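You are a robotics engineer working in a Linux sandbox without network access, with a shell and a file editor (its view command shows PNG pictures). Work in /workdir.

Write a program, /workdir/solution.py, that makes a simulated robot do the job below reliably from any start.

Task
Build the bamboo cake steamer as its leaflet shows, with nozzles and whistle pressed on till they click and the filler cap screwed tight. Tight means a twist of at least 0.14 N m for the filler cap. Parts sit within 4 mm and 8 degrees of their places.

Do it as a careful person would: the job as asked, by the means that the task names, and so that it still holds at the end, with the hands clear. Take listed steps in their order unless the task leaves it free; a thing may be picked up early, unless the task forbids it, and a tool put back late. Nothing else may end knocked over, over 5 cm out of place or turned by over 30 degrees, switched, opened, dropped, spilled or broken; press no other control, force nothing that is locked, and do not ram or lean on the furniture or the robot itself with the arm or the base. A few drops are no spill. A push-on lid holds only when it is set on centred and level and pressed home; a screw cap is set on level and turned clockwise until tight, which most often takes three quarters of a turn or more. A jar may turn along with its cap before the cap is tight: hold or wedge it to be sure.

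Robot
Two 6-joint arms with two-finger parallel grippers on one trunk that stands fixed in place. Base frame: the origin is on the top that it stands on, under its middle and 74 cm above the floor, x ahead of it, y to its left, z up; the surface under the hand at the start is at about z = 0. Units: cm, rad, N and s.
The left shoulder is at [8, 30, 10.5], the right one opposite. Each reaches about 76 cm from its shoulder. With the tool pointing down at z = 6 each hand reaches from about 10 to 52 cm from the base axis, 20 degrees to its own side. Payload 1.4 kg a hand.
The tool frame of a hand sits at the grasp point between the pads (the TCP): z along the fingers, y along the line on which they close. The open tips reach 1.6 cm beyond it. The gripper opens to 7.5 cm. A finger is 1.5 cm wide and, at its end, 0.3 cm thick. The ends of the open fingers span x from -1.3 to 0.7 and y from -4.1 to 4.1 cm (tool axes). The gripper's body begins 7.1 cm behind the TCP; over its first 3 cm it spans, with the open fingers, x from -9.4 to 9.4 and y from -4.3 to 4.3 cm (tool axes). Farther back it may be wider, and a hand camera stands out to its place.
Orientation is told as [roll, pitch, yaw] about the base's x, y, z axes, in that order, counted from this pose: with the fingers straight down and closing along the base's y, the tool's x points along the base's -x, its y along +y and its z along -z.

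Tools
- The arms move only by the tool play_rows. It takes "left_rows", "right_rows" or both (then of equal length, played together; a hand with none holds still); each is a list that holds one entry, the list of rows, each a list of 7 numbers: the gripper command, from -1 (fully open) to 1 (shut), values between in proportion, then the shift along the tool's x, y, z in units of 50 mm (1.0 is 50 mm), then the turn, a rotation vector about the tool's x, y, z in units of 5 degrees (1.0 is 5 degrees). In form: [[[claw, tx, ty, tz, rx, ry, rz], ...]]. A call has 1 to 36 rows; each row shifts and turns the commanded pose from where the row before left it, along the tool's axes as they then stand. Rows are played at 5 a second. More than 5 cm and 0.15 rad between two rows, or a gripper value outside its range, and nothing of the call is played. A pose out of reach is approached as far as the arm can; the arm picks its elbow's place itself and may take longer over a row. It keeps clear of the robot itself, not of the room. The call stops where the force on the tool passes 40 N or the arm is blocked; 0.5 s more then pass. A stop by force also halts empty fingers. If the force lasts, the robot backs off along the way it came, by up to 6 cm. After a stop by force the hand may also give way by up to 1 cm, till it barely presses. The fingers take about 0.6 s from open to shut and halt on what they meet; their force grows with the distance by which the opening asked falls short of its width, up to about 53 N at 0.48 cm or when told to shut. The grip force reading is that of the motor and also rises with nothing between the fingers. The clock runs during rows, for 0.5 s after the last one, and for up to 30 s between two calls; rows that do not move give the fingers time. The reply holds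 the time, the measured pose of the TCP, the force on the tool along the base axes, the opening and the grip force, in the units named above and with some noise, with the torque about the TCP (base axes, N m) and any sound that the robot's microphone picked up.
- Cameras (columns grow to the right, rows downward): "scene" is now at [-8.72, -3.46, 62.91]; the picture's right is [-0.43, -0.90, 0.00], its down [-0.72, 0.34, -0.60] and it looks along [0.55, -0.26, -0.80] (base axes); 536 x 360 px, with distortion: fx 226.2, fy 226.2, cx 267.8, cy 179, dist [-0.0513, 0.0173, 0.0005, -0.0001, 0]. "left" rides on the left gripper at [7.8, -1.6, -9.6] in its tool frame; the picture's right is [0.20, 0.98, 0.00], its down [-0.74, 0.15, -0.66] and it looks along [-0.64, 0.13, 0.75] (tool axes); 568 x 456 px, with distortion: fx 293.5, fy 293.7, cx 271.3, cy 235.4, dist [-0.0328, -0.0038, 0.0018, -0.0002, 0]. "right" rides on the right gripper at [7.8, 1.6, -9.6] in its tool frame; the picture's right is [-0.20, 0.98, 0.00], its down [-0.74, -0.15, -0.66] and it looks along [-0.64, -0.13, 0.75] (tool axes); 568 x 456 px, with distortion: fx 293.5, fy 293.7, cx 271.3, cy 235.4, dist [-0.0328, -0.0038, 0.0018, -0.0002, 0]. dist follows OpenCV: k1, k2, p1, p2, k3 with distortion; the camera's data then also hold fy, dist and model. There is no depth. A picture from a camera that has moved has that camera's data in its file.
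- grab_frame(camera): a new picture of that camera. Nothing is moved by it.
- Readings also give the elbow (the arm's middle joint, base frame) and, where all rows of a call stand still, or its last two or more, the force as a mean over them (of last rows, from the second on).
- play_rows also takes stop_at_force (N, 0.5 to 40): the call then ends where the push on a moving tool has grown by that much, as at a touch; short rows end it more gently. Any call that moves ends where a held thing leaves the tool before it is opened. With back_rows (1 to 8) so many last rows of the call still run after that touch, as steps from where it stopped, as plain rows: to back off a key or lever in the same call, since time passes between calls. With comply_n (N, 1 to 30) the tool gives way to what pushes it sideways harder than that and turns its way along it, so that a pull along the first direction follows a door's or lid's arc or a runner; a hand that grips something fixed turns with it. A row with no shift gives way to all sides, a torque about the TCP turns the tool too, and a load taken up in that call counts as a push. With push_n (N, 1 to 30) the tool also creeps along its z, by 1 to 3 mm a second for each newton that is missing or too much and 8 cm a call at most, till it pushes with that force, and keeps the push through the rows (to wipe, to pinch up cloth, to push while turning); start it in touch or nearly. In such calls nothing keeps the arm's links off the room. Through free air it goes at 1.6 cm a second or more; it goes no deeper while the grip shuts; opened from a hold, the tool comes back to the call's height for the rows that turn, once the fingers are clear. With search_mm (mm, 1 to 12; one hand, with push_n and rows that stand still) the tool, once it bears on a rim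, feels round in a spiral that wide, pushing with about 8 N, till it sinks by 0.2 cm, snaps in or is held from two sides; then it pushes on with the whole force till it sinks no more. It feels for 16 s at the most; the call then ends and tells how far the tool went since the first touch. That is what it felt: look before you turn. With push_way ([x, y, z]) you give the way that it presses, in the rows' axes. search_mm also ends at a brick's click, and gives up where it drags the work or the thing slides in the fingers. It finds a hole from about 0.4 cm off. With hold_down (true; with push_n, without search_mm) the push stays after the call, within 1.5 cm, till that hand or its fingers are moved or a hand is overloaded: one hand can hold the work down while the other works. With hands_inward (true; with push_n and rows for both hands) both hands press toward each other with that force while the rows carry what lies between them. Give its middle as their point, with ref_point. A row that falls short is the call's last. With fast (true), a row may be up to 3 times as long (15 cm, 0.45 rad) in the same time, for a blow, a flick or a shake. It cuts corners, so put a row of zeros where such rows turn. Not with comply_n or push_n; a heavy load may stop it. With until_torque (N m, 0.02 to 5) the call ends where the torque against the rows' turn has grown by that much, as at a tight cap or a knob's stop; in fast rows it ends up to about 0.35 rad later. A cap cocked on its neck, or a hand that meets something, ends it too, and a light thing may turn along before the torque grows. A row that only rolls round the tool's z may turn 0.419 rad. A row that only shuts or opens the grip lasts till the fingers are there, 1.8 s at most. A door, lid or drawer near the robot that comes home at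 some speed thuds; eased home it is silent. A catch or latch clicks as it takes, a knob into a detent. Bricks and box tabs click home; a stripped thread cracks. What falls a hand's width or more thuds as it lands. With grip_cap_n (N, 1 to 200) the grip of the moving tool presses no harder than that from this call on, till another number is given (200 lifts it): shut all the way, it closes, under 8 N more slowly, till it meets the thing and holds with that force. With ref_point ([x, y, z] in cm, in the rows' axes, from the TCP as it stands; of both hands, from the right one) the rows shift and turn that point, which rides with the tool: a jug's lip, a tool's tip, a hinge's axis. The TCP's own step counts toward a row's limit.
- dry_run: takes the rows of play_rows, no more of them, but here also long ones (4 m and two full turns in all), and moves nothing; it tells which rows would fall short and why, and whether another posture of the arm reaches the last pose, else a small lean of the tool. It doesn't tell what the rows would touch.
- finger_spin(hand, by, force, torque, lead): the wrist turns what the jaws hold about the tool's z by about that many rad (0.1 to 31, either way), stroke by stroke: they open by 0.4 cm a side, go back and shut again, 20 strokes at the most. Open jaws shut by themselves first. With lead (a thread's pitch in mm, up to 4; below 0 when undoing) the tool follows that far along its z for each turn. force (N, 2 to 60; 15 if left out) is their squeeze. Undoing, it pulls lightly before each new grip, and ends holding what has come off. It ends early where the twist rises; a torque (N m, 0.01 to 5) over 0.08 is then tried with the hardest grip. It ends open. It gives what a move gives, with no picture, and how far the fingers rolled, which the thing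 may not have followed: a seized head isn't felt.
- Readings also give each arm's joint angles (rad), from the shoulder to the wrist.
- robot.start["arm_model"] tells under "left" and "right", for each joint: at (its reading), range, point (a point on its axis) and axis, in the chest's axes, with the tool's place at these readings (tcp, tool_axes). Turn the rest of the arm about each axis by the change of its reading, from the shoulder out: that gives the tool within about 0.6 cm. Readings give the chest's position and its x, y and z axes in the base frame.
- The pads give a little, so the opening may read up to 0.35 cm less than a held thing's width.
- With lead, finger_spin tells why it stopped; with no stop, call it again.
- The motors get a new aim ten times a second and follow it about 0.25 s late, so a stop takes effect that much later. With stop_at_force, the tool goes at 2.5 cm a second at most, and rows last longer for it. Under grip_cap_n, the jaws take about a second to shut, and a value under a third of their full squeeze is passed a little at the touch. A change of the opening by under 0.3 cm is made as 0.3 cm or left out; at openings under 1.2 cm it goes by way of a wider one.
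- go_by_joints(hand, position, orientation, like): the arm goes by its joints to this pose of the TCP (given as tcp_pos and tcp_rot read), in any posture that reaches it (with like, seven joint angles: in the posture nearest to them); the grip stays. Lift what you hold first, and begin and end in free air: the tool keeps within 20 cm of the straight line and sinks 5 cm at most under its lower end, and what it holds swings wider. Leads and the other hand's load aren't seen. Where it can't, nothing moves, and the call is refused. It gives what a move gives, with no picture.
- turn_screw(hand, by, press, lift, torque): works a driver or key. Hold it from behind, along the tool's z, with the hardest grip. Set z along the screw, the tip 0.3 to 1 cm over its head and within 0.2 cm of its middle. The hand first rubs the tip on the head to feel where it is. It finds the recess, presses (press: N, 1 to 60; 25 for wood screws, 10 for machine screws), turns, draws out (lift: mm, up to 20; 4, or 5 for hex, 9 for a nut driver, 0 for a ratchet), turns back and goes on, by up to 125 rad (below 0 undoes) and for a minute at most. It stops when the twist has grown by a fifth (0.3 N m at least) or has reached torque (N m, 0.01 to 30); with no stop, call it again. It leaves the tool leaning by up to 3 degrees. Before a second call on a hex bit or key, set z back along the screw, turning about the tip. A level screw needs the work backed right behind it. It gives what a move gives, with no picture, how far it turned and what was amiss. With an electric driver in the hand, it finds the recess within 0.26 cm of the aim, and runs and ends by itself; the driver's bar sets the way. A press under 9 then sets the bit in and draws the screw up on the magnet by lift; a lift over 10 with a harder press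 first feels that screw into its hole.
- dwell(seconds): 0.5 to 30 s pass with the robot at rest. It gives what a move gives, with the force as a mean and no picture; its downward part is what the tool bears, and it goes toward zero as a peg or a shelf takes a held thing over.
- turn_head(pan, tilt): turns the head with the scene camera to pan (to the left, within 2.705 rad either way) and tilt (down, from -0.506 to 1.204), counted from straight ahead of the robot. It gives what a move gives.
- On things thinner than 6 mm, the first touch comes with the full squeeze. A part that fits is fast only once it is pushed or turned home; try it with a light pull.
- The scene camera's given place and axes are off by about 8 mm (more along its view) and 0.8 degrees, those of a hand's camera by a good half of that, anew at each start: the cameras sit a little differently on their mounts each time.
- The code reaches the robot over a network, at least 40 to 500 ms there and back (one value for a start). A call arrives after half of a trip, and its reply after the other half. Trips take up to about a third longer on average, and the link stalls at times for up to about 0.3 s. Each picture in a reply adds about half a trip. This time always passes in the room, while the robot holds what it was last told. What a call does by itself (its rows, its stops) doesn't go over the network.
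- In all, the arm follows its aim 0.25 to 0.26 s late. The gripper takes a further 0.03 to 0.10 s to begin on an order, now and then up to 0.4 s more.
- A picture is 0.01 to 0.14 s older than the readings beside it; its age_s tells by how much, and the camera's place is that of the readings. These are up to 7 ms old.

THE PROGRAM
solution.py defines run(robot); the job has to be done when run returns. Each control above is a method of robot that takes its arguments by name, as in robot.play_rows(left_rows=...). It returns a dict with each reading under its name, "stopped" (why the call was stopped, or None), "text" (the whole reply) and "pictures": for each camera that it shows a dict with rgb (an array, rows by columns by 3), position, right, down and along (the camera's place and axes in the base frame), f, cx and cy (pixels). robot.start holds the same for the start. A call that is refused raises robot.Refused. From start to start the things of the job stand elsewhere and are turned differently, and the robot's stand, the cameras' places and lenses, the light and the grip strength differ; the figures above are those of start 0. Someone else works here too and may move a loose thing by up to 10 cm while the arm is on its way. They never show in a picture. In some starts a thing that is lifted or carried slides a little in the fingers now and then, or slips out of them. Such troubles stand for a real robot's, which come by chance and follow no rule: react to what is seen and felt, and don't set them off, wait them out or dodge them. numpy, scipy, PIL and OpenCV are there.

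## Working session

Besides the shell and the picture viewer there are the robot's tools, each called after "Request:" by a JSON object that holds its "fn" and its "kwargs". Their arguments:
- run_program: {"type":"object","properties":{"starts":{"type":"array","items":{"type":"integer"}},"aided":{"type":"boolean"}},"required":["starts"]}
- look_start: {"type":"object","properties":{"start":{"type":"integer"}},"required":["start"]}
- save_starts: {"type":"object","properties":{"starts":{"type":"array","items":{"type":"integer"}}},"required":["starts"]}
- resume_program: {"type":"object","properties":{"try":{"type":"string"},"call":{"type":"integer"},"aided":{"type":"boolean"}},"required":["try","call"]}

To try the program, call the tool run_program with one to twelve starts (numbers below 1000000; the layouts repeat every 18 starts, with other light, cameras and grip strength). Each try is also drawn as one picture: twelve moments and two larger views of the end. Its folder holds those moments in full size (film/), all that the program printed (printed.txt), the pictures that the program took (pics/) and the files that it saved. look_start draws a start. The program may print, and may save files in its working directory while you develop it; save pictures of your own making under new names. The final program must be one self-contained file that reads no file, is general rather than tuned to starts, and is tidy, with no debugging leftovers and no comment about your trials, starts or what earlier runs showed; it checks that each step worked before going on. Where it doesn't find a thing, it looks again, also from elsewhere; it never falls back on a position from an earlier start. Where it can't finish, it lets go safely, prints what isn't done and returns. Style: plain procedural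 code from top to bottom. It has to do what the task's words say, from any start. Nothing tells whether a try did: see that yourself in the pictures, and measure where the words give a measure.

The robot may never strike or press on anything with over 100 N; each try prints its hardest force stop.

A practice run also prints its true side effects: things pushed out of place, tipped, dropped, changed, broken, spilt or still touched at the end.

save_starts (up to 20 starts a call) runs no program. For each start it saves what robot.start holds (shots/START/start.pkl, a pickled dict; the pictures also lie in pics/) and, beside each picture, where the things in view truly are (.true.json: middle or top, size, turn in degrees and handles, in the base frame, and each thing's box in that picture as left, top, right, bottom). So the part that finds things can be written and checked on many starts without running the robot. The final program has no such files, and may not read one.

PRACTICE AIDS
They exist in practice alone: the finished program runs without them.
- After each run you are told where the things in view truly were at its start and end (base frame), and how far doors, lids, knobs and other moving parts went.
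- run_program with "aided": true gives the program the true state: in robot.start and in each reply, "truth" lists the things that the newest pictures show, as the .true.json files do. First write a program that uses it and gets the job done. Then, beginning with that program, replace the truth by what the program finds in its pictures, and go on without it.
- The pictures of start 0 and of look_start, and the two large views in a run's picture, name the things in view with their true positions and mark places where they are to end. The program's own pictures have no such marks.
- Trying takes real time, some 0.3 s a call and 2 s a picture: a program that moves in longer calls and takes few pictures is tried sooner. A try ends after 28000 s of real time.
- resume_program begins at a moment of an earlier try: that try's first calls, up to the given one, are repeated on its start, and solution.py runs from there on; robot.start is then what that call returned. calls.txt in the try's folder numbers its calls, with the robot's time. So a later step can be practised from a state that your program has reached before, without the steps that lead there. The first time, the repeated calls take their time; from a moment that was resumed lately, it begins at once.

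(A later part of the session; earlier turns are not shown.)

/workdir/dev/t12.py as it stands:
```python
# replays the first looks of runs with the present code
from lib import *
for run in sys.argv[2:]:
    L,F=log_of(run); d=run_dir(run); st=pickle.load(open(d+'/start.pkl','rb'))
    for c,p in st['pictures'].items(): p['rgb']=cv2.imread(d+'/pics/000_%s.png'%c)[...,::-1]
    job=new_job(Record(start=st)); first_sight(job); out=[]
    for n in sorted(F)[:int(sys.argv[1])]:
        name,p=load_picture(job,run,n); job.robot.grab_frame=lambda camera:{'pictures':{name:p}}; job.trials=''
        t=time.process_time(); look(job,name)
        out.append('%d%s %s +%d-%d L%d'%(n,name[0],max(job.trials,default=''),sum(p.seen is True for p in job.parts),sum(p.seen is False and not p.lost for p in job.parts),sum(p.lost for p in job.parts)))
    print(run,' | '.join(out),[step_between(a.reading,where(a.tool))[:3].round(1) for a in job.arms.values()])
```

```bash
cd /workdir && cat src/h_job.py
```

```text
# ---------------------------------------------------------------- the job

HANDOVER = 8
MOST_STEPS = 100
PATIENCE = 3600
MOST_STEPS, PATIENCE = 50, 1700  # DEV

# How far from an arm's foot each kind of part is set on the deck with ease.
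EASY_REACH = {"whistle": 48, "cap": 43, "nozzle": 48, "rod": 44, "cup": 48, "tube": 46, "stopper": 42}
STEAMER_ROOM = Record(pieces=[], blocks=[box((-12.7, 12.7), (-7.7, 7.7), (0, 8.3)), box((-12, 12), (-6, 6), (0, 16.5))])


def parts_of(job, kind):
    return [part for part in job.parts if part.kind == kind]


def survey(job):
    """Looks at the bench from above, with the arms out of the way."""
    for arm in sorted(job.arms.values(), key=lambda arm: arm is not job.busy):
        park(job, arm)
    return look(job, "scene")


def first_sight(job):
    """Learns the cameras' mounts and colour casts, and the lie of the bench, from the pictures at the start."""
    start = job.robot.start["pictures"]
    pads = np.array(list(itertools.product((-2, -1, 0), (-3.9, 3.9), (-4, -3, -2, -1))), float)
    for hand, arm in job.arms.items():
        view = make_view(job, hand, start[hand])
        measure_fingers(job, view)
        learn_cast(job, view, apply(where(arm.tool), pads), "finger")
    learn_cast(job, make_view(job, "scene", start["scene"]), FLOOR_CELLS[12:40:2, 65:135:2].reshape(-1, 3), "bench")
    job.overviews.append(make_view(job, "scene", start["scene"]))
    map_floor(job)


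def sees(job, arm, kind, aside):
    """Has a hand look at the parts of a kind, or at their tray. True if it makes out one of them."""
    places = [where(part)[:3, 3] for part in parts_of(job, kind) if not part.lost]
    if not places and kind in job.floor.tray_of:
        places = FLOOR_CELLS[job.floor.tray_of[kind]]
    if len(places) == 0 or not look_at(job, [arm], np.mean(places, 0) + UP * SHAPES[kind].height, aside):
        return False
    return any(part.seen for part in parts_of(job, kind))


def get_bearings(job):
    """Finds the parts from above, then has each hand look at them from several sides to learn its arm's errors."""
    for arm in job.arms.values():
        park(job, arm, arm.joints[0] if arm.hand == "left" else min(arm.joints[0], 0))
    park(job, job.arms["left"])
    for swing in (0.0, 55 * DEG):
        if any(part.lost for part in job.parts):
            park(job, job.arms["right"], swing)
            look(job, "scene")
    for hand, subjects in (("left", ("deck", "boiler")), ("right", ("stopper", "boiler"))):
        arm = job.arms[hand]
        for kind, aside in zip(np.repeat(subjects, 2), (0.0, 0.6, 0.6, -0.6)):
            if not sees(job, arm, kind, aside):
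                survey(job)
                sees(job, arm, kind, aside / 2)
        set_opening(job, arm, 2.5)
        measure_fingers(job, look(job, hand))
    map_floor(job)
    job.oriented = True


def hunt(job, part):
    """Looks for a lost part from above, then with the hands: first near where it was and where the head cannot see."""
    part.hunts += 1
    overview = survey(job)
    spots = FLOOR_CELLS[::3, ::3][job.floor.bench[::3, ::3]]
    spots[:, 2] = ground_height(job, spots) * bool(part.dropped)
    spots = spots[(spots[:, 0] < job.floor.back) & (room_at(job, spots, [part]) > 1.5)] + 2 * UP
    apart = length(spots[:, None] - spots)
    hints = likely_spots(job, overview, part, np.eye(4))
    hints = hints[hints[:, 0] < job.floor.back - 4]
    home = where(job.boiler)[:3, 3] if part.kind in ("tube", *LARGE) else FLOOR_CELLS[job.floor.tray_of["stopper"]].mean(0)
    odds = np.where(unhidden(job, overview, spots), 1.0, 6.0) + np.minimum(np.sum(length(spots[:, None] - hints) < 4, 1), 20)
    odds *= 0.05 + np.exp(-(length(spots - home) / 35) ** 2)
    if part.pose[:3, 3].any():
        trail = np.linspace(*part.dropped, 9) if part.dropped else part.pose[None, :3, 3]
        near = np.exp(-(length((spots[:, None] - trail)[..., :2]).min(1) / 11) ** 2)
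        odds += near * (20 * odds + 10) / part.hunts
    for _ in range(16):
        if not part.lost:
            return
        best = np.argmax(odds * (np.exp(-(apart / 7) ** 2) @ odds))
        view = look_at(job, job.arms.values(), spots[best], job.chance.uniform(-0.8, 0.8))
        odds[apart[best] < 5] *= 0.3
        if view:
            odds[unhidden(job, view, spots) & (length(spots - where(view.camera)[:3, 3]) < 35)] *= 0.2


def reach_cost(job, pose):
    """How hard the arms would find it to build on a deck at this pose, handing parts over where they must."""
    total = 0
    for kind, easy in EASY_REACH.items():
        places = {"whistle": [WHISTLE_AT], "cap": [NECK_AT], "rod": [HOLDER_AT]}.get(kind, STUBS_AT)
        for part, place in zip(parts_of(job, kind), apply(pose, places)):
            spans = np.array([length((place - foot)[:2]) for foot in ARM_FOOT.values()])
            fetch = np.array([length(where(part)[:3, 3] - foot) * (not part.lost) for foot in ARM_FOOT.values()])
            total += np.min(np.clip((fetch - 50) / 4, 0, 2) + ((spans - np.clip(spans, 22, easy)) / 4) ** 2)
    return total


def free_seats(job, kind):
    step = STEPS[kind]
    taken = [part.seat for part in parts_of(job, kind) if part.seat]
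    return [Record(base=base, pose=pose, cost=reach_cost(job, where(base) @ pose) if kind == "deck" else 0)
            for base in parts_of(job, step.base) for pose in step.poses
            if not any(seat.base is base and np.allclose(seat.pose, pose) for seat in taken)]


def spare_spots(job, part, arms):
    """A few free, level spots within the reach of these arms, the best first."""
    radius = SHAPES[part.kind].radius
    level = [cv2.distanceTransform(cells.astype(np.uint8), cv2.DIST_L2, 5) for cells in (job.floor.bare, job.floor.trays)]
    spots = FLOOR_CELLS[np.maximum(*level) > min(radius + 2.5, np.max(level) - 1)]
    spots[:, 2] = TRAY_FLOOR * on_map(job.floor.trays, spots)
    spans = np.array([length(spots - arm.foot.pose[:3, 3]) for arm in arms])
    room = np.min([room_at(job, spots, [part]), spots[:, 1] - job.floor.right - 6, job.floor.back - spots[:, 0]], 0)
    costs = np.sum((spans - np.clip(spans, 24, 38)) ** 2, 0) / 30 + 9 * (spots[:, 0] < 9)
    costs += np.clip(radius + 6 - room, 0, None) ** 2 + 0.1 * part.fallen * np.clip(13 - room, 0, None) ** 2
    costs += length(spots - where(part)[:3, 3]) / 30
    best = []
    for _ in range(4):
        best.append(spots[costs.argmin()])
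        costs += 20 * (length(spots - best[-1]) < 8)
    return np.array(best)


def spare_place(job, part, arms):
    return Record(base=None, pose=upright(spare_spots(job, part, arms)[0], yaw_of(where(part))))


def plan(job, parts, seats):
    """Chooses the next part, its seat, the arm and the grip. No seat: the other arm has to take the part over."""
    kind, arms = parts[0].kind, list(job.arms.values())
    taking = np.array([[taking_costs(job, arm, part, holds(kind)) for part in parts] for arm in arms])
    setting = np.array([[setting_costs(job, arm, kind, place_of(seat) @ holds(kind)) + seat.cost
                         for seat in seats] for arm in arms])
    if kind != "deck":
        setting = setting.min(-1, keepdims=True)
    direct = taking[:, :, None] + setting[:, None]
    relayed = taking[:, :, None] + setting[::-1].min((-1, -2), keepdims=True)[:, None] + HANDOVER
    costs = np.minimum(direct, relayed) + np.reshape([arm is not job.busy for arm in arms], (2, 1, 1, 1, 1))
    table = costs.min((0, 3, 4))
    part, seat = min(zip(*linear_sum_assignment(np.minimum(table, 3 * TOO_HARD))), key=lambda pair: table[pair])
    if table[part, seat] - seats[seat].cost > 2 * TOO_HARD:
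        if parts[part].parent is None:
            lose(job, parts[part])
        raise Setback(f"no arm gets the {kind} to its place")
    arm, tilt, yaw = np.unravel_index(costs[:, part, seat].argmin(), costs[:, part, seat].shape)
    choice = arm, part, seat, tilt, yaw
    job.cost = table[part, seat]  # DEV
    return arms[arm], parts[part], holds(kind)[tilt, yaw], seats[seat] if direct[choice] < relayed[choice] else None


def fit(job, kind):
    """Brings one more part of this kind to its seat, or nearer to it."""
    loose = [part for part in parts_of(job, kind) if part.seat is None and known(part)]
    if not loose:
        raise Setback(f"a {kind} is nowhere to be seen")
    arm, part, hold, seat = plan(job, [part for part in loose if part.parent] or loose, free_seats(job, kind))
    if part is job.deck:
        planned = where(job.boiler)
        look_at(job, [arm], planned[:3, 3] + UP * BOILER_SIZE[2], wanted=job.boiler)
        if job.boiler.lost or length(step_between(planned, where(job.boiler))) > 1.5:
            raise Setback("the boiler is not where it was")
    take(job, arm, part, hold)
    if part is job.deck:
        look(job, "scene")
    set_down(job, arm, seat or spare_place(job, part, job.arms.values()))


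def hemmed_in(job, part):
    """Whether a part stands so near the boiler that the steamer, once it has grown, would bar every grip on it."""
    if part.parent or part.lost or part.kind in LARGE or gap_to(STEAMER_ROOM, where(job.boiler), part.pose[:3, 3]) > 10:
        return False
    for arm in job.arms.values():
        hold, balls = holds(part.kind), hand_balls(arm, open_for(part))
        gaps = gap_to(STEAMER_ROOM, where(job.boiler), apply(part.pose @ hold, balls[:, :3])) - balls[:, 3]
        if np.any((gaps.min(-1) > 0.5) & (taking_costs(job, arm, part, hold) < 25)):
            return False
    return True


def move_aside(job, part):
    part.cleared = True
    arms = list(job.arms.values())
    costs = np.array([taking_costs(job, arm, part, holds(part.kind)) for arm in arms])
    arm, tilt, yaw = np.unravel_index(costs.argmin(), costs.shape)
    if costs.min() < TOO_HARD:
        take(job, arms[arm], part, holds(part.kind)[tilt, yaw])
        set_down(job, arms[arm], spare_place(job, part, arms))


def free_hands(job):
    """Puts back what a hand still holds after a setback."""
    for arm in job.arms.values():
        if arm.held and not grips(arm, arm.held):
            let_fall(job, arm)
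        elif arm.held and arm.held.fallen:
            set_upright(job, arm)
        elif arm.held:
            set_down(job, arm, arm.held.origin or spare_place(job, arm.held, [arm]))


def still_to_do(job):
    """What the leaflet still asks for, in its order."""
    tasks = []
    for kind in STEPS:
        tasks += [kind for part in parts_of(job, kind) if part.seat is None]
        tasks += ["tightening"] * (kind == "cap" and not job.tight)
    return tasks


def next_step(job):
    task = still_to_do(job)[0]
    free_hands(job)
    if not job.oriented:
        get_bearings(job)
    for part in job.parts:
        if part.lost and (not part.hunts or part.kind in (task, *LARGE)):
            hunt(job, part)
    if not known(job.boiler):
        raise Setback("the boiler is nowhere to be seen")
    for part in known_parts(job):
        if part.fallen:
            return stand_up(job, part)
    for part in job.parts:
        if not part.cleared and part.kind not in (task, "whistle") and hemmed_in(job, part):
            move_aside(job, part)
    if task == "tightening":
        tighten(job)
    else:
        fit(job, task)


def stand_back(job):
    free_hands(job)
    survey(job)


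def build(job):
    for _ in range(MOST_STEPS):
        if not still_to_do(job) or job.clock > PATIENCE:
            break
        if not works(next_step, job):
            works(stand_back, job)
    for _ in range(3):
        if works(stand_back, job):
            break


def run(robot):
    job = new_job(robot)
    first_sight(job)
    build(job)
    tasks = still_to_do(job)
    print("Not done: " + ", ".join(tasks) if tasks else "The steamer is built.")
```

```bash
cd /workdir && cat src/e_search.py
```

```text
# ---------------------------------------------------------------- finding the parts

FLOOR_CORNER = np.array([-15, -100])
FLOOR_CELLS = np.stack(np.meshgrid(np.arange(-15.0, 70), np.arange(-100.0, 100), [0.0], indexing="ij"), -1)[:, :, 0]
TRAY_CELLS = np.ones((33, 31))
LARGE = ("boiler", "deck")
ANYWHERE = doubt(4, 0.03, 0.1, 10)
ASKEW = doubt(0, 0.3, 4, 3)
TOPPLED = 28 * DEG
GOOD_MATCH = {"boiler": 0.65, "deck": 0.48, "cap": 0.5, "whistle": 0.34, "nozzle": 0.4, "rod": 0.4, "cup": 0.47,
              "tube": 0.56, "stopper": 0.45}

# Where a part shows its colour: how far from its axis, and at which two heights.
PATCHES = {"boiler": (4.5, 8, 8), "deck": (4.5, 1, 1), "cap": (0.9, 1, 2), "whistle": (0.3, 1, 4.4),
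           "nozzle": (0.35, 0.8, 2.2), "rod": (0.5, 7.3, 7.8), "cup": (1, 2.6, 3), "tube": (0.8, 3.2, 4.2),
           "stopper": (0.9, 1.4, 2)}


def tray_area(merit):
    """The cells of a tray, laid where it gathers the most merit on a map."""
    sums = cv2.GaussianBlur(cv2.filter2D(merit, -1, TRAY_CELLS, borderType=cv2.BORDER_CONSTANT), (0, 0), 1)
    return cv2.dilate((sums == sums.max()).astype(np.uint8), TRAY_CELLS) > 0


def first_to_last(marks):
    return np.maximum.accumulate(marks) & np.maximum.accumulate(marks[::-1])[::-1]


def map_floor(job):
    """Maps the bare bench, the trays and the bench's right end from the head camera's pictures."""
    seen = {names: np.zeros(FLOOR_CELLS.shape[:2], np.uint8) for names in ("bench", "cream", "glare", "blue deck")}
    for view in job.overviews:
        job.head.pose = view.head
        for names, cells in seen.items():
            cells |= sample(stain(view, *names.split()), project(view, FLOOR_CELLS)) > 0.5
    bare, cream, glare, blue = [cv2.morphologyEx(cells, cv2.MORPH_OPEN, np.ones((3, 3))) > 0 for cells in seen.values()]
    bench = np.outer(first_to_last((bare.sum(1) > 15) | (FLOOR_CELLS[:, 0, 0] == 0)), first_to_last(bare.sum(0) > 15))
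    cream, blue = tray_area(bench * (cream + 0.3 * glare) - bare), tray_area(1.0 * bench * blue - bare)
    inner = cv2.erode(bench.astype(np.uint8), np.ones((7, 5))) > 0
    inner &= np.any([length(FLOOR_CELLS - foot) < 62 for foot in ARM_FOOT.values()], 0)
    job.floor = Record(bench=inner | cream | blue, trays=cream | blue, bare=bare & ~cream & ~blue,
                       tray_of={"deck": blue, "stopper": cream},
                       right=np.min(FLOOR_CELLS[bench][:, 1], initial=-40),
                       back=np.max(FLOOR_CELLS[cream][:, 0], initial=44) + 5)


def on_map(cells, points):
    index = np.clip((points[..., :2] - FLOOR_CORNER).round(), 0, np.array(cells.shape) - 1).astype(int)
    return cells[index[..., 0], index[..., 1]]


def circle(radius, count=12, height=0.0):
    angle = np.linspace(0, 2 * np.pi, count, endpoint=False)
    return np.c_[radius * np.cos(angle), radius * np.sin(angle), 0 * angle + height]


def standing_things(job, but=()):
    """The shapes and poses of what stands on the bench; a lost part counts where it was last."""
    parts = [part for part in job.parts if not any(part is other for other in but)]
    return ROBOT_FEET + [(SHAPES[part.kind], where(part)) for part in parts]


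def room_at(job, spots, but=()):
    return np.min([gap_to(*thing, spots + 1.6 * UP) for thing in standing_things(job, but)], 0)


def ground_height(job, spots):
    """How high the bench, a tray or the steamer's deck is at each spot."""
    over_deck = np.all(abs(apply(inverse(where(job.deck)), spots)[:, :2]) < DECK_SIZE[:2], 1) & bool(job.deck.seat)
    return np.where(over_deck, DECK_TOP, TRAY_FLOOR * on_map(job.floor.trays, spots))


def coloured_spots(job, view, part, height):
    """The spots on the ground over which, at this height, the view has a part's colour."""
    stride = (2 if view.name in HANDS else 1) * (4 if part.kind in LARGE else 1)
    pixels = np.vstack([np.argwhere(stain(view, part.kind)[::stride, ::stride])[:, ::-1] * stride, (0, 0)])
    found = []
    for level in (TRAY_FLOOR / 2, DECK_TOP) if part.dropped else (TRAY_FLOOR / 2,):
        spots = on_level(view, pixels, level + height)
        spots = spots[np.unique(spots[:, :2] // (1.2 if part.kind in LARGE else 0.15), return_index=True, axis=0)[1]]
        spots[:, 2] = ground_height(job, spots)
        found.append(spots[abs(spots[:, 2] - level) < 1])
    return np.vstack(found)


def likely_spots(job, view, part, stance):
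    """Free places at which the view has the colour of a part that rests there in this stance."""
    kind, radius, eye = part.kind, SHAPES[part.kind].radius, where(view.camera)[:3, 3]
    colour, ground = stain(view, kind), stain(view, "bench", "cream", "blue", "glare", *["deck"] * bool(part.dropped))
    width, heights = PATCHES[kind][0], apply(stance, np.outer(PATCHES[kind][1:], UP))[:, 2]
    patch = np.array(list(itertools.product((-width, 0, width), (-width, 0, width), heights)))
    ring = circle(radius + 1.5)
    spots = coloured_spots(job, view, part, heights[1])
    tests = [lambda: length(spots - eye) < (45 if view.name in HANDS else 130),
             lambda: abs(spots[:, 0] - 30) < 22 if kind in LARGE else on_map(job.floor.bench, spots),
             lambda: sample(colour, project(view, spots[:, None] + patch)).mean(1) > 0.6,
             lambda: (sample(ground, project(view, spots[:, None] + ring)).mean(1) > 0.25)
             | hidden_by(SHAPES["boiler"], where(job.boiler), spots + UP, eye),
             lambda: room_at(job, spots, [other for other in job.parts if not known(other)]) > min(0.7 * radius, 1.5),
             lambda: unhidden(job, view, spots + UP * heights[1])]
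    if view.name == "scene" and kind not in LARGE:
        for place in job.vacated[kind]:
            spots = spots[length(spots - place) > 2]
    for test in tests:
        if len(spots):
            spots = spots[test()]
    return spots


def likely_poses(job, view, part, lean):
    """Poses with this lean at which the view has the colour and the outline of a part, the best first."""
    form, large = SHAPES[part.kind], part.kind in LARGE
    stance = resting(part.kind, turn((0, lean * DEG, 0)), np.mean(PATCHES[part.kind][1:]))
    spots = likely_spots(job, view, part, stance)
    grain = cv2.GaussianBlur(view.grain, (0, 0), 2) if large else view.grain
    tiles = spots[:, :2] // (2 * form.radius + 1) @ (1, 1000) + (spots[:, 2] > DECK_SEAT) / 2
    found = []
    for tile in np.unique(tiles):
        group = spots[tiles == tile]
        for yaw in np.arange(0, {"boiler": 180, "deck": 360}.get(part.kind, 360 if lean % 180 else 1), 7.5) * DEG:
            middle, poses = upright(group.mean(0), yaw) @ stance, upright(group, yaw) @ stance
            edges = facing_edges(view, form, middle) if large else visible_edges(job, view, part, middle)[0]
            if len(edges) > 20:
                scores = agreement(grain, *edge_pixels(view, poses, edges[::len(edges) // 90 + 1])).mean(1)
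                found.append((scores.max(), poses[scores.argmax()]))
    return [pose for score, pose in sorted(found, key=lambda entry: -entry[0])[:6] if score > 0.12]


def stands_out(job, view, part, pose):
    """From -1 to 1: how much more of a part's colour the view has within the part than round it."""
    form, eye = SHAPES[part.kind], where(view.camera)[:3, 3]
    middle = apply(pose, UP * form.height / 2)[0]
    within = middle + 0.75 * (apply(pose, outline(form, eye)[:, :3]) - middle)
    across = np.linalg.svd([middle - eye])[2][1:]
    around = middle + circle(np.hypot(form.radius, form.height / 2) + 0.4, 24)[:, :2] @ across
    shares = [sample(stain(view, part.kind), project(view, points)[None])[0][unhidden(job, view, points, part)]
              for points in (within, around)]
    return np.mean([*shares[0], 0]) - np.mean([*shares[1], 1]) + 0.04


def merit_of(job, view, part, fit):
    """How much a fit speaks for a part that is searched for; above 0 it is believed."""
    merit = fit.score - GOOD_MATCH[part.kind] - 0.3 * max(0.6 - fit.share, 0) - (fit.share < 0.3)
    place = fit.pose[:3, 3]
    if view.name in HANDS:
        merit -= 0.08
    if view.name in HANDS and job.oriented and part.kind not in LARGE:
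        merit -= 0.5 * max(0.45 - stands_out(job, view, part, fit.pose), 0) + (fit.surprise > 12)
    if lean_of(fit.pose) > TOPPLED:
        far = length(place - where(view.camera)[:3, 3]) > 35 or place[0] > job.floor.back - 3
        points = apply(fit.pose, outline(SHAPES[part.kind], UP)[:, :3])
        sunk = np.any([gap_to(SHAPES[other.kind], where(other), points) < -0.2 for other in known_parts(job, part)], 0)
        merit -= 0.5 * max(0.85 - fit.share, 0) + 0.25 * far + 2 * np.mean(sunk)
    if lean_of(fit.pose) > TOPPLED or part.dropped:
        merit -= 0.08 * min(sum(length(place - other) < 2 for other in job.vacated[part.kind]), 2)
    return merit


def search(job, view, part):
    """Looks all over a view for a part whose place is not known. Only the hands can tell how a dropped one lies."""
    if view.name == "scene":
        poses = [] if part.dropped and part.kind not in LARGE else likely_poses(job, view, part, 0)
    else:
        poses = [place_of(seat) for seat in free_seats(job, part.kind)] if part.dropped else []
        for lean in [0] + FALLEN_LEANS.get(part.kind, []) * bool(part.dropped or part.hunts > 1):
            poses += likely_poses(job, view, part, lean)
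    trials = [(pose, np.zeros(6)) for pose in poses if lean_of(pose) < TOPPLED]
    trials += [(pose, ASKEW) for pose in poses if lean_of(pose) > TOPPLED or part.dropped and view.name in HANDS]
    spread = doubt(0.8, 0.1, 0.1, 4) if part.kind in LARGE else doubt(0.2, 0.03, 0.1, 0.1)
    fits, last_pose = [], part.pose
    for pose, askew in trials:
        put(job, part, None, pose, ANYWHERE + askew)
        fit = measure(job, view, part, np.diag((spread + askew) ** 2))
        if fit:
            unlikely = askew.any() and lean_of(pose) < TOPPLED
            fits.append((merit_of(job, view, part, fit) - 0.05 * unlikely, fit, pose, askew))
    merit, fit, pose, askew = max(fits, key=lambda entry: entry[0], default=(-1, None, None, None))
    part.score, part.fits = merit, [(int(100 * e[0]), int(lean_of(e[1].pose) / DEG)) for e in fits]  # DEV
    part.seen = bool(merit > 0)
    if part.seen:
        put(job, part, None, pose, ANYWHERE + askew)
        correct(job, fit.slope, fit.offset, fit.noise)
        part.fallen = bool(lean_of(part.pose) > TOPPLED)
    else:
        part.pose, part.lost = last_pose, True
    return part.seen


def steamer_shape(job):
    """The deck together with the small parts that ride on it."""
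    pieces = [turned(piece.profile, apply(inverse(where(job.deck)) @ where(part), piece.at)[0])
              for part in job.parts if rides_on(part, job.deck) for piece in SHAPES[part.kind].pieces]
    return shape(pieces, SHAPES["deck"].blocks, rectangle(*DECK_SIZE), spacing=0.15)


def search_steamer(job, view):
    """Looks for the steamer, as far as it is built, round the place where it stood."""
    form, pose = steamer_shape(job), where(job.deck)
    for pitch, blur in ((0.7, 2), (0.1, 0.3)):
        grain = cv2.GaussianBlur(view.grain, (0, 0), blur)
        edges = facing_edges(view, form, pose)
        edges = edges[::len(edges) // 200 + 1]
        spots = pose[:3, 3] + pitch * np.array(list(itertools.product(range(-18, 19), range(-18, 19), [0])))
        poses = upright(spots, yaw_of(pose) + 5 * DEG * pitch * np.arange(-8, 9)[:, None])
        scores = np.array([agreement(grain, *edge_pixels(view, row, edges)).mean(1) for row in poses])
        pose = poses[np.unravel_index(scores.argmax(), scores.shape)]
    job.deck.score = scores.max()  # DEV
    if scores.max() > 0.45:
        put(job, job.deck, None, pose, doubt(0.6, 0.03, 0.1, 2))
        job.deck.seen = follow(job, view, job.deck)


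def search_all(job, view):
    if job.deck.seat and job.deck.lost:
        if view.name == "scene":
            search_steamer(job, view)
        return
    for kind in ("deck", "boiler", "tube", "stopper", "cap", "nozzle", "rod", "cup", "whistle"):
        for part in job.parts:
            if part.kind == kind and part.lost and not search(job, view, part):
                break


def follow(job, view, part):
    """Brings a part's pose up to date from a view. True if it is there, None if the view cannot tell."""
    fit = measure(job, view, part)
    if fit is None:
        return None
    enough = GOOD_MATCH[part.kind] - 0.03
    if view.name in HANDS and (fit.score < enough or fit.surprise > 30):
        before = job.covariance.copy()
        add_doubt(job, part, drift(part))
        again = measure(job, view, part)
        if again and again.score > max(enough, fit.score - 0.02) and again.share > 0.45:
            fit = again
        else:
            job.covariance = before
    if fit.score > enough and fit.surprise < 45:
        correct(job, fit.slope, fit.offset, fit.noise)
        part.misses = 0
        return True
    return False if fit.share > 0.6 and fit.score < enough else None


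def drift(part):
    """How far a part may have slid or been nudged since it was last seen."""
    size = max(SHAPES[part.kind].radius, 3)
    if part.parent is None:
        return doubt(0.6, 0.03, 0.3, 3)
    return doubt(0.3, 0.5, 20 / size, 3)


def recognise(job, view, parts):
    """Takes in a view from an arm whose errors are not known yet. Each part is tried as the first to be fitted;
    the one is kept after which the most of the others are where they should be."""
    parts = [part for part in parts if visible_edges(job, view, part, where(part))[1] > 0.4]
    start = snapshot(job)
    trials = [(0, start)]
    for first in parts[:8]:
        go_back_to(job, start)
        fit = measure(job, view, first, bold=True)
        if fit and fit.score > GOOD_MATCH[first.kind] and fit.surprise < 18:
            correct(job, fit.slope, fit.offset, fit.noise)
            state = snapshot(job)
            others = sorted(parts, key=lambda part: length((where(part) - where(first))[:3, 3]))[1:7]
            found = [follow(job, view, part) for part in others]
            trials.append((found.count(True) - found.count(False) + (first is job.deck) - fit.surprise / 20, state))
    go_back_to(job, max(trials, key=lambda trial: trial[0])[1])
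    job.trials = [round(trial[0], 1) for trial in trials]  # DEV
    return max(trial[0] for trial in trials) > 0


def look(job, name, wanted=None):
    """Takes a picture, follows the parts in it and searches it for the lost ones.
    The wanted part counts as lost unless the picture shows it or something that rides on it."""
    view = make_view(job, name, job.robot.grab_frame(camera=name)["pictures"][name])
    eye = where(view.camera)[:3, 3]
    for part in job.parts:
        part.seen, part.distance = None, length(where(part)[:3, 3] - eye)
    near = sorted([part for part in known_parts(job) if part.distance < 42 or name == "scene"],
                  key=lambda part: part.distance / SHAPES[part.kind].radius)
    if name in HANDS and not job.oriented and not recognise(job, view, near):
        near = []
    for part in near:
        if known(part):
            part.seen = follow(job, view, part)
            if part.seen is False:
                part.misses += 2 if part.kind in LARGE and name == "scene" else part.distance < 25
            if part.misses > 1 and part.parent is None:
                lose(job, part)
    if wanted and not any(part.seen for part in job.parts if rides_on(part, wanted)):
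        lose(job, wanted)
    if name == "scene":
        job.overviews = job.overviews[:3] + [view]
        map_floor(job)
    search_all(job, view)
    return view
```

```bash
cd /workdir && cat dev/ed.py && cat dev/pre.sh dev/fakeall.sh build.sh && grep -n "open_for" src/*.py dev/*.py | head -30
```

```text
import glob
def sub(name, old, new, count=1):
    p=glob.glob('/workdir/src/%s*'%name)[0] if '/' not in name else name
    s=open(p).read()
    assert old in s, (name, old)
    assert count==0 or s.count(old)==count, (name, old, s.count(old))
    open(p,'w').write(s.replace(old,new))
def redef(name, func, new):
    import re
    p=glob.glob('/workdir/src/%s*'%name)[0]; s=open(p).read()
    a=s.index('def %s('%func); m=re.search(r'\n\n\n|\Z',s[a:]); b=a+m.start()
    open(p,'w').write(s[:a]+new.strip('\n')+s[b:] if new.strip() else s[:a]+s[b+3:])
#!/bin/sh
# preflight of the built solution.py
cd /workdir/dev && BUILT=1 python3 t12.py 8 014_start24 2>&1 | tail -n 4 | cut -c1-250; grep -q "DEV TRACE" ../solution.py && ./fakeall.sh ${1:-2} 2>&1 | tail -n 4 | cut -c1-200
#!/bin/sh
for i in ${@:-$(seq 0 17)}; do python3 /workdir/dev/fake.py $i | tail -n 2 | tr '\n' ' '; echo -n "[$i] "; grep -E "plan |TAKE" /tmp/out.txt | sed -E 's/ *plan ([0-9]+) stroke/S\1/; s/ *plan ([0-9]+)\.. None/\1R/; s/ *plan ([0-9]+)\..*/\1/; s/ *TAKE (.)[a-z]+ ([a-z]{2}).*/:\1\2 /' | tr -d '\n'; echo; done
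#!/bin/sh
# ./build.sh -> final ; ./build.sh dev [extra.py] -> with trace
cd /workdir
if [ "$1" = dev ]; then cat src/*.py dev/trace.py $2 > solution.py; else cat src/*.py | grep -v '# DEV' > solution.py; fi
python3 -m py_compile solution.py && rm -rf __pycache__
src/g_handling.py:30:def open_for(part):
src/g_handling.py:50:    costs = sum(awkwardness(job, arm, pose, open_for(part), [part]) for pose in (poses, before(poses)))
src/g_handling.py:63:        return 0.9 < arm.opening < open_for(part) - 0.7
src/g_handling.py:81:        set_opening(job, arm, open_for(part))
src/g_handling.py:91:    travel(job, arm, before(planned), open_for(part), onward=[planned, raised(planned, 3.4)])
src/g_handling.py:264:    costs = awkwardness(job, arm, poses, open_for(part), [part], margin=0.9) + strain(arm, raised(poses, 3.6))
src/h_job.py:182:        hold, balls = holds(part.kind), hand_balls(arm, open_for(part))
```

```bash
cd /workdir && cat dev/trace.py && cat dev/x4.py
```

```text
# ================= DEV TRACE (not part of the final program)
import pickle as _pk, time as _tm, traceback as _tb, copy as _cp
np.set_printoptions(precision=2, suppress=True, linewidth=250)
cv2.setNumThreads(1)
_S = Record(n=0, out=None, job=None, truth=None, log=[], depth=0, fits=[], clock=0)
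_KIND = {'steamer boiler':'boiler','steam deck':'deck','sieve cup':'cup','bamboo tube':'tube','tube stopper':'stopper','push rod':'rod','steam nozzle':'nozzle','filler cap':'cap','steam whistle':'whistle'}
def say(*a): print(' '*_S.depth + ' '.join(map(str, a)), file=_S.out, flush=True)
def _p(T): return '(%.2f %.2f %.2f y%.0f l%.1f)' % (*T[:3,3], yaw_of(T)/DEG, min(lean_of(T), np.pi-lean_of(T))/DEG if 0 else lean_of(T)/DEG)
class _Robot:
    def __init__(s, r): s._r = r; s.start = r.start; s.Refused = r.Refused
    def __getattr__(s, name):
        def call(**k):
            _S.n += 1
            try: r = getattr(s._r, name)(**k)
            except Exception as e:
                say('#%d %s REFUSED %s' % (_S.n, name, e)); _S.log.append((name, k, str(e))); raise
            _S.truth = r.get('truth', _S.truth); _S.clock = r.get('clock', _S.clock)
            q = dict(r); q['pictures'] = {c: {a: b for a, b in p.items() if a != 'rgb'} for c, p in (r.get('pictures') or {}).items()}
            _S.log.append((name, k, q))
            if name == 'dry_run': 'fall short' in r['text'] and say('#%d BARRED' % _S.n, len(list(k.values())[0][0]), r['text'][22:160])
            elif name != 'grab_frame':
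                h = k.get('hand') or ('left' if 'left_rows' in k else 'right'); rows = k.get(h+'_rows', [[]])[0]
                extra = {a: b for a, b in r.items() if a not in _S.keys and 'mean force' not in a and 'allow' not in a and a != 'truth' and not a.startswith('stopped')}
                say('#%d t%.0f %s %s n%d %s' % (_S.n, _S.clock, name[:4], h[0], len(rows), {a: b for a, b in k.items() if 'rows' not in a and a != 'push_way'} or ''), r.get(h+'_tcp_pos'),
                    'F', r.get(h+'_force'), 'M', r.get(h+'_moment'), 'o', r.get(h+'_opening'), 'g', r.get(h+'_grip_force'), (r['stopped'] or '').replace('the force on the tool changed by as much as was asked', 'TOUCH').split('; the commanded')[0], extra or '')
            return r
        return call
def _wrap(name, pre=None, post=None):
    if name not in globals(): return
    f = globals()[name]
    def g(*a, **k):
        if pre: pre(*a, **k)
        _S.depth += bool(pre)
        try: r = f(*a, **k)
        except Setback as e:
            if not hasattr(e, 'told'): e.told = 1; say('SETBACK', e)
            raise
        finally: _S.depth -= bool(pre)
        if post: post(r, *a, **k)
        return r
    globals()[name] = g
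def _ck(job):
    r, job.robot = job.robot, None; o, job.overviews = job.overviews, []
    _pk.dump(job, open('ck_%d.pkl' % _S.n, 'wb')); job.robot = r; job.overviews = o
def _id(job, part): return part.kind[:3] + str([p is part for p in job.parts].index(True))
def _looked(view, job, name, *a, **k):
    say('#%d LOOK %s' % (_S.n, name), ' '.join(_S.fits), 'lost:', [_id(job, p) for p in job.parts if p.lost]); _S.fits = []
    pts = [project(view, apply(where(p), facing_edges(view, SHAPES[p.kind], where(p))[:, :3])).astype(np.float16) for p in job.parts if not p.lost and (name == 'scene' or length(where(p)[:3,3]-where(view.camera)[:3,3]) < 40)]
    _pk.dump(pts, open('ov_%03d.pkl' % _S.n, 'wb'))
    if _S.truth:
        out = []
        for t in _S.truth if isinstance(_S.truth, list) else _S.truth['things']:
            k = _KIND.get(t['name']); c = [p for p in job.parts if p.kind == k and not p.lost]
            if not c: continue
            mid = lambda p: apply(where(p), UP*SHAPES[k].height/2)[0]
            p = min(c, key=lambda p: length(mid(p)-t['centre']))
            if p.parent is not None or k == 'boiler': out.append('%s d%s z%s T%s' % (_id(job, p), mid(p)-t['centre'], t['foot_top_z'], t['tilt']))
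        say('   truth', '; '.join(out))
def _played(r, job, arm, *a, **k):
    d = step_between(arm.command, arm.reading)
    say('     trail', d[:3], d[3:]/DEG, 'tool', _p(where(arm.tool)), 'held ' + _p(where(arm.held)) if arm.held else '')
_wrap('new_job', post=lambda r, *a: setattr(_S, 'job', r))
_wrap('measure', post=lambda m, job, view, part, allowed=None, **k: m and allowed is None and (job.oriented or view.name == 'scene') and _S.fits.append('%s:%d/%d' % (_id(job, part), 100*m.score, m.surprise)))
_wrap('search', post=lambda r, job, view, part, *a: _S.fits.append('%s%s:%d' % ('+' if r else '?', _id(job, part), 100*getattr(part, 'score', 0)) + (_p(where(part)) if r else '')))
_wrap('look', post=_looked)
_wrap('play', post=_played)
_wrap('fit', pre=lambda job, kind, *a: (say('==== FIT', kind, 'call', _S.n, 'cpu %.0f' % _tm.process_time()), _ck(job)))
_wrap('tighten', pre=lambda job: (say('==== TIGHTEN call', _S.n), _ck(job)), post=lambda r, job: say('rel', _p(job.cap.pose)))
_wrap('take', pre=lambda job, arm, part, hold, *a: say('TAKE', arm.hand, _id(job, part), _p(where(part)), 'grip', _p(where(part) @ hold)))
_wrap('plan', post=lambda r, job, *a: say('plan %.1f' % job.cost, r[3] and _p(where(r[3].base) @ r[3].pose)))
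_wrap('hunt', pre=lambda job, part: say('HUNT', _id(job, part)))
_wrap('plan_carry', post=lambda r, job, part, place, *a: say('plan', _id(job, part), '%.1f' % r[0], r[1].hand, _p(place)))
_wrap('line_up', pre=lambda *a: say('LINE UP'), post=lambda r, *a: say('place', _p(r)))
_wrap('lower', pre=lambda *a: say('LOWER'), post=lambda r, job, arm, place, *a: (setattr(_S, 'place', place), say('lowered %.2f' % (where(arm.held)-place)[2,3], (where(arm.held)-place)[:2,3])))
_wrap('press', pre=lambda *a, **k: say('PRESS'), post=lambda r, job, arm, f, **k: say('pressed', f, k or '', '%.2f' % (where(arm.held)-_S.place)[2,3], (where(arm.held)-_S.place)[:2,3], 'click' * job.clicked))
_wrap('let_go', pre=lambda job, arm, *a: (setattr(_S, 'last', arm.held), say('LET GO')), post=lambda r, *a: say('rel', _p(_S.last.pose)))
_run = run
def run(robot):
    _S.out = open('out.txt', 'w'); _S.keys = set(robot.start) | {'stopped', 'text', 'pictures'}
    t = _tm.time()
    try:
        if RESUME:
            job = _S.job = _pk.load(open(RESUME, 'rb')); job.robot = _Robot(robot); _S.n = int(RESUME.split('_')[-1][:-4]); resumed(job)
        else: _run(_Robot(robot))
    except Exception:
        say(_tb.format_exc()); print('CRASH', _tb.format_exc()[-90:])
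    _pk.dump(_S.log, open('log.pkl', 'wb')); _ck(_S.job)
    st = dict(robot.start); st['pictures'] = {c: {a: b for a, b in p.items() if a != 'rgb'} for c, p in (st.get('pictures') or {}).items()}; _pk.dump(st, open('start.pkl', 'wb'))
    say('END calls %d clock %.0f real %.0f cpu %.0f' % (_S.n, _S.clock, _tm.time()-t, _tm.process_time()))
RESUME = None
_wrap('recognise', post=lambda r, job, *a: _S.fits.append('rec%s' % job.trials))
_wrap('clear_way', post=lambda r, job, *a: (r is None or job.overlap[0] > .003) and say('WAY', r is not None, np.array(job.overlap)))
_wrap('move_aside', pre=lambda job, part: say('==== ASIDE', _id(job, part)))
_wrap('sees', post=lambda r, job, arm, kind, *a: r or say('HUNT: unseen', arm.hand, kind))
_wrap('stand_up', pre=lambda job, part: (say('==== STANDUP call', _S.n), _ck(job)), post=lambda r, job, part: say('rel', _p(part.pose), 'lost' * part.lost))
_wrap('righting_place', post=lambda r, job, arm: say('rel', _p(r), 'aim cost %.1f' % job.cost, 'tool', _p(carrying(arm.held, r))))
_wrap('next_step'); _wrap('stand_back')
# mimics slips: opens the fingers for a moment during some carries
MOST_STEPS, PATIENCE = 70, 2300
_R = np.random.default_rng(sum(i * ord(c) for i, c in enumerate(__import__('os').getcwd())))
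_S.slips = set(_R.choice(np.arange(2, 21), 3, replace=False).tolist()); _S.takes = 0; _S.slip = False
def _took(r, job, arm, part, hold):
    if not part.fallen:
        _S.takes += 1; _S.slip = _S.takes in _S.slips
_wrap('take', post=_took)
_ga = _Robot.__getattr__
def _ga2(s, name):
    f = _ga(s, name)
    def call(**k):
        if name == 'play_rows' and _S.slip and _S.job.busy.held:
            arm = _S.job.busy; rows = [list(r) for r in k.get(arm.hand + '_rows', [[]])[0]]
            if len(rows) > 7:
                _S.slip = False; i = int(_R.integers(1, min(len(rows) - 5, 11)))
                for r in rows[i:i + 4]: r[0] = float(max(1 - 2 * (arm.opening + 1.3) / 7.5, -1))
                k[arm.hand + '_rows'] = [rows]; say('==== DROP', _id(_S.job, arm.held), _S.n, 'row', i, 'of', len(rows))
        return f(**k)
    return call
_Robot.__getattr__ = _ga2
```

```bash
cd /workdir && cat src/c_estimate.py && cat dev/lib.py
```

```text
# ---------------------------------------------------------------- where everything is
# One Kalman filter holds the poses of the parts together with the errors of the arms and of
# the cameras' mounts. Each is a body: a pose in the frame of its parent (None is the bench).

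PLAY = np.array([0.06] * 3 + [0.17 * DEG] * 3)
JOINT_ERRORS = [0.03] * 6 + [0.004, 0.004, 0.02, 0.02]


def doubt(across, height, lean, yaw):
    return np.array([across, across, height, lean * DEG, lean * DEG, yaw * DEG])


def add_body(job, kind, parent, pose, spread):
    first = len(job.covariance)
    body = Record(kind=kind, parent=parent, pose=pose, slot=slice(first, first + len(spread)),
                  slope=np.eye(6), errors=None, seat=None, lost=kind in SHAPES, seen=None, misses=0,
                  origin=None, hunts=0, cleared=False, fallen=False, dropped=None, gripped_at=None)
    job.covariance = np.pad(job.covariance, (0, len(spread)))
    job.bodies.append(body)
    add_doubt(job, body, spread)
    return body


def add_doubt(job, body, spread):
    """Makes a body's pose less sure. For a part, the spread is along and about the axes of the bench."""
    axes = np.kron(np.eye(2), where(body.parent)[:3, :3].T) if body.kind in SHAPES else np.eye(len(spread))
    job.covariance[body.slot, body.slot] += (axes * spread) @ (axes * spread).T


def locate(job, body):
    """A body's pose on the bench, and how that pose follows the filter's state."""
    if body is None:
        return np.eye(4), np.zeros((6, len(job.covariance)))
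    base, slope = locate(job, body.parent)
    pose = base @ body.pose
    slope = lever(pose[:3, 3] - base[:3, 3]) @ slope
    slope[:, body.slot] += np.kron(np.eye(2), base[:3, :3]) @ body.slope
    return pose, slope


def where(body):
    return np.eye(4) if body is None else where(body.parent) @ body.pose


def put(job, body, parent, pose, spread):
    """Forgets all about a body and takes it to be at this pose on the bench, riding on parent."""
    body.parent, body.pose = parent, inverse(where(parent)) @ pose
    body.lost, body.misses = False, 0
    job.covariance[body.slot, :] = job.covariance[:, body.slot] = 0
    add_doubt(job, body, spread)


def lose(job, part):
    """Gives a part's place up as unknown."""
    put(job, part, None, where(part), np.zeros(6))
    part.lost = True
    job.vacated[part.kind].append(part.pose[:3, 3].copy())


def rides_on(body, base):
    return body is not None and (body is base or rides_on(body.parent, base))


def known(body):
    return body is None or not body.lost and known(body.parent)


def known_parts(job, but=None):
    return [part for part in job.parts if known(part) and part is not but]


def correct(job, slope, offset, noise):
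    """Takes in a measured offset from the predicted pose."""
    shared = job.covariance @ slope.T
    gain = shared @ np.linalg.inv(slope @ shared + noise)
    job.covariance -= gain @ shared.T
    job.covariance = (job.covariance + job.covariance.T) / 2
    change = gain @ offset
    for body in job.bodies:
        if body.errors is None:
            body.pose = nudged(body.pose, change[body.slot])
        else:
            body.errors = body.errors + change[body.slot]
    for arm in job.arms.values():
        set_wrist(arm)


def snapshot(job):
    return job.covariance.copy(), [(body.pose, body.slope, body.errors) for body in job.bodies]


def go_back_to(job, state):
    job.covariance = state[0].copy()
    for body, entry in zip(job.bodies, state[1]):
        body.pose, body.slope, body.errors = entry


def error_basis(joints):
    """How the joints' offsets and their sag under the arm's weight add to the angles read."""
    return np.hstack([np.eye(6), np.diag(gravity_torques(joints))[:, 1:5]])


def set_wrist(arm):
    basis = error_basis(arm.joints)
    joints = arm.joints + basis @ arm.wrist.errors
    arm.wrist.pose, arm.wrist.slope = arm_chain(joints)[0], arm_jacobian(joints) @ basis


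def take_reading(job, arm, reading):
    """Moves an arm to a new reading; its play is forgotten the more, the farther it went."""
    joints = arm_joints(pose_of(-ARM_FOOT[arm.hand]) @ reading)[0]
    kept = np.exp(-length(joints - arm.joints) / 0.5)
    arm.reading, arm.joints = reading, joints
    arm.tool.pose = nudged(np.eye(4), kept * step_between(np.eye(4), arm.tool.pose))
    job.covariance[arm.tool.slot, :] *= kept
    job.covariance[:, arm.tool.slot] *= kept
    add_doubt(job, arm.tool, PLAY * np.sqrt(1 - kept**2))
    set_wrist(arm)


def reading_for(arm, pose):
    """What the arm reads when its tool truly is at this pose."""
    joints = arm_joints(inverse(arm.foot.pose) @ pose @ inverse(arm.tool.pose))[0]
    joints = joints - error_basis(joints) @ arm.wrist.errors
    return pose_of(ARM_FOOT[arm.hand]) @ arm_chain(joints)[0]


def true_joints(arm, poses):
    return arm_joints(inverse(arm.foot.pose) @ poses)


def tool_reading(reply, hand):
    axes = Rotation.from_euler("xyz", reply[hand + "_tcp_rot"]).as_matrix() @ FINGERS_DOWN
    return pose_of(reply[hand + "_tcp_pos"], axes)


def camera_reading(picture):
    axes = np.transpose([picture["right"], picture["down"], picture["along"]])
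    return pose_of(picture["position"], Rotation.from_matrix(axes).as_matrix())


def new_job(robot):
    start = robot.start
    job = Record(robot=robot, covariance=np.zeros((0, 0)), bodies=[], arms={}, parts=[], cameras={}, overviews=[],
                 busy=None, oriented=False, clicked=False, tight=False, vacated={kind: [] for kind in SHAPES},
                 casts={name: np.zeros(2) for name in (*HANDS, "scene")}, chance=np.random.default_rng(0), clock=0)
    for hand in HANDS:
        reading = tool_reading(start, hand)
        arm = job.arms[hand] = Record(hand=hand, command=reading, joints=np.zeros(6), claw=-1.0, held=None,
                                      opening=start[hand + "_opening"], force=np.zeros(3), goal=reading, setbacks=[])
        arm.foot = add_body(job, "foot", None, pose_of(ARM_FOOT[hand]), doubt(0.8, 0.7, 0.8, 0.01))
        arm.wrist = add_body(job, "wrist", arm.foot, np.eye(4), JOINT_ERRORS)
        arm.wrist.errors = np.zeros(len(JOINT_ERRORS))
        arm.tool = add_body(job, "tool", arm.wrist, np.eye(4), PLAY)
        arm.mount = inverse(reading) @ camera_reading(start["pictures"][hand])
        job.cameras[hand] = add_body(job, "camera", arm.tool, arm.mount, doubt(0.45, 0.45, 0.5, 0.5))
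        take_reading(job, arm, reading)
    job.head = add_body(job, "head", None, camera_reading(start["pictures"]["scene"]), np.zeros(6))
    job.cameras["scene"] = add_body(job, "camera", job.head, np.eye(4), doubt(0.6, 1.0, 0.7, 0.7))
    for kind in ["boiler", "deck", "cap", "rod", "whistle"] + 4 * ["tube", "stopper", "nozzle", "cup"]:
        job.parts.append(add_body(job, kind, None, np.eye(4), np.zeros(6)))
    job.boiler, job.deck, job.cap = job.parts[:3]
    return job


import glob as _g, pickle, sys, time, json
import os
for _f in ['/workdir/solution.py'] if os.environ.get('BUILT') else sorted(_g.glob('/workdir/src/*.py')): exec(compile(open(_f).read(),_f,'exec'))
if '_S' in globals(): os.chdir('/tmp'); _S.out=open('/tmp/out2.txt','w')
np.set_printoptions(precision=2, suppress=True, linewidth=200)
KIND={'steamer boiler':'boiler','steam deck':'deck','sieve cup':'cup','bamboo tube':'tube','tube stopper':'stopper','push rod':'rod','steam nozzle':'nozzle','filler cap':'cap','steam whistle':'whistle'}
def old_shots(run):
    L=pickle.load(open(f'/workdir/runs/{run}/log.pkl','rb')); out=[]
    for r in L:
        if r['tag']!='shot': last=r
        else:
            for h,p in r['pictures'].items(): out.append((h,p,last,r.get('truth')))
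    return L[0],out
def overlay(job,view,sc=1.5,extra=()):
    im=cv2.resize(np.clip(view.image[...,::-1],0,255).astype(np.uint8),None,fx=sc,fy=sc,interpolation=cv2.INTER_CUBIC)
    pts=list(extra)
    for p in job.parts:
        if not p.lost:
            e,_=visible_edges(job,view,p,where(p)); pts.append((project(view,apply(where(p),e[:,:3])),(0,255,255)))
    for u,col in pts:
        for x in u: cv2.circle(im,tuple(np.round(((x+.5)*sc-.5)*8).astype(int).tolist()),5,col,-1,cv2.LINE_AA,3)
    return im[::-1,::-1].copy() if view.name in HANDS else im
def sheet(ims,cols,out='/workdir/v/a.png'):
    H=max(i.shape[0] for i in ims);W=max(i.shape[1] for i in ims)
    ims=[np.pad(i,((0,H-i.shape[0]),(0,W-i.shape[1]),(0,0))) for i in ims]
    while len(ims)%cols: ims.append(np.zeros_like(ims[0]))
    cv2.imwrite(out,np.vstack([np.hstack(ims[i:i+cols]) for i in range(0,len(ims),cols)]))
def true_parts(job,T,spread):
    T=[t for t in T if t['name'] in KIND and KIND[t['name']] not in('cap','whistle')]
    L=[(KIND[t['name']],upright([*t['centre'][:2],t['foot_top_z'][0]],t['yaw']*DEG)) for t in T]
    for k,p in list(L):
        if k=='rod': L+=[('cap',pose_of((0,18,0))@p),('whistle',pose_of((0,10,0))@p)]
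    job.parts=[]
    for k,p in L: job.parts.append(add_body(job,k,None,p,spread)); job.parts[-1].lost=False
_C={}
def run_dir(run): return _g.glob('/workdir/runs/'+run)[0]
def log_of(run):
    if run not in _C:
        d=run_dir(run); L=pickle.load(open(d+'/log.pkl','rb'))
        looks=sorted(int(f.split('_')[-1][:-4]) for f in _g.glob(d+'/ov_*.pkl'))
        files=sorted((f for f in _g.glob(d+'/pics/*.png') if '/000_' not in f),key=lambda f:int(f.split('/')[-1].split('_')[0]))
        off=looks[0]-1-[e[0] for e in L].index('grab_frame')
        _C[run]=({i+1+off:e for i,e in enumerate(L)},dict(zip(looks[::-1],files[::-1])))
    return _C[run]
def load_job(run,n):
    cks=sorted(int(f.split('_')[-1][:-4]) for f in _g.glob(run_dir(run)+'/ck_*.pkl'))
    job=pickle.load(open(run_dir(run)+'/ck_%d.pkl'%max([c for c in cks if c<=n] or cks[:1]),'rb')); return job
def load_picture(job,run,n):
    L,F=log_of(run); (name,p),=L[n][2]['pictures'].items(); p=dict(p,rgb=cv2.imread(F[n])[...,::-1])
    m=n
    while L[m][0] in ('grab_frame','dry_run'): m-=1
    note(job,L[m][2]); return name,p
def load_view(job,run,n): return make_view(job,*load_picture(job,run,n))
def truth_of(run,n):
    T=log_of(run)[0][n][2].get('truth') or []; return T if isinstance(T,list) else T['things']
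import glob
_lj=load_job
def load_job(run,n):
    job=_lj(run,n)
    for b in job.bodies:
        for a,v in dict(fallen=False,dropped=None,gripped_at=None,hunts=0).items(): b.__dict__.setdefault(a,v)
    job.floor.bench&=np.any([length(FLOOR_CELLS - foot) < 62 for foot in ARM_FOOT.values()], 0)
    for a in job.arms.values(): a.setbacks=getattr(a,'setbacks',[])
    return job
def pp(T): return '(%.2f %.2f %.2f head%.0f l%.1f)' % (*T[:3,3], np.arctan2(T[1,2],T[0,2])/DEG, lean_of(T)/DEG)
```

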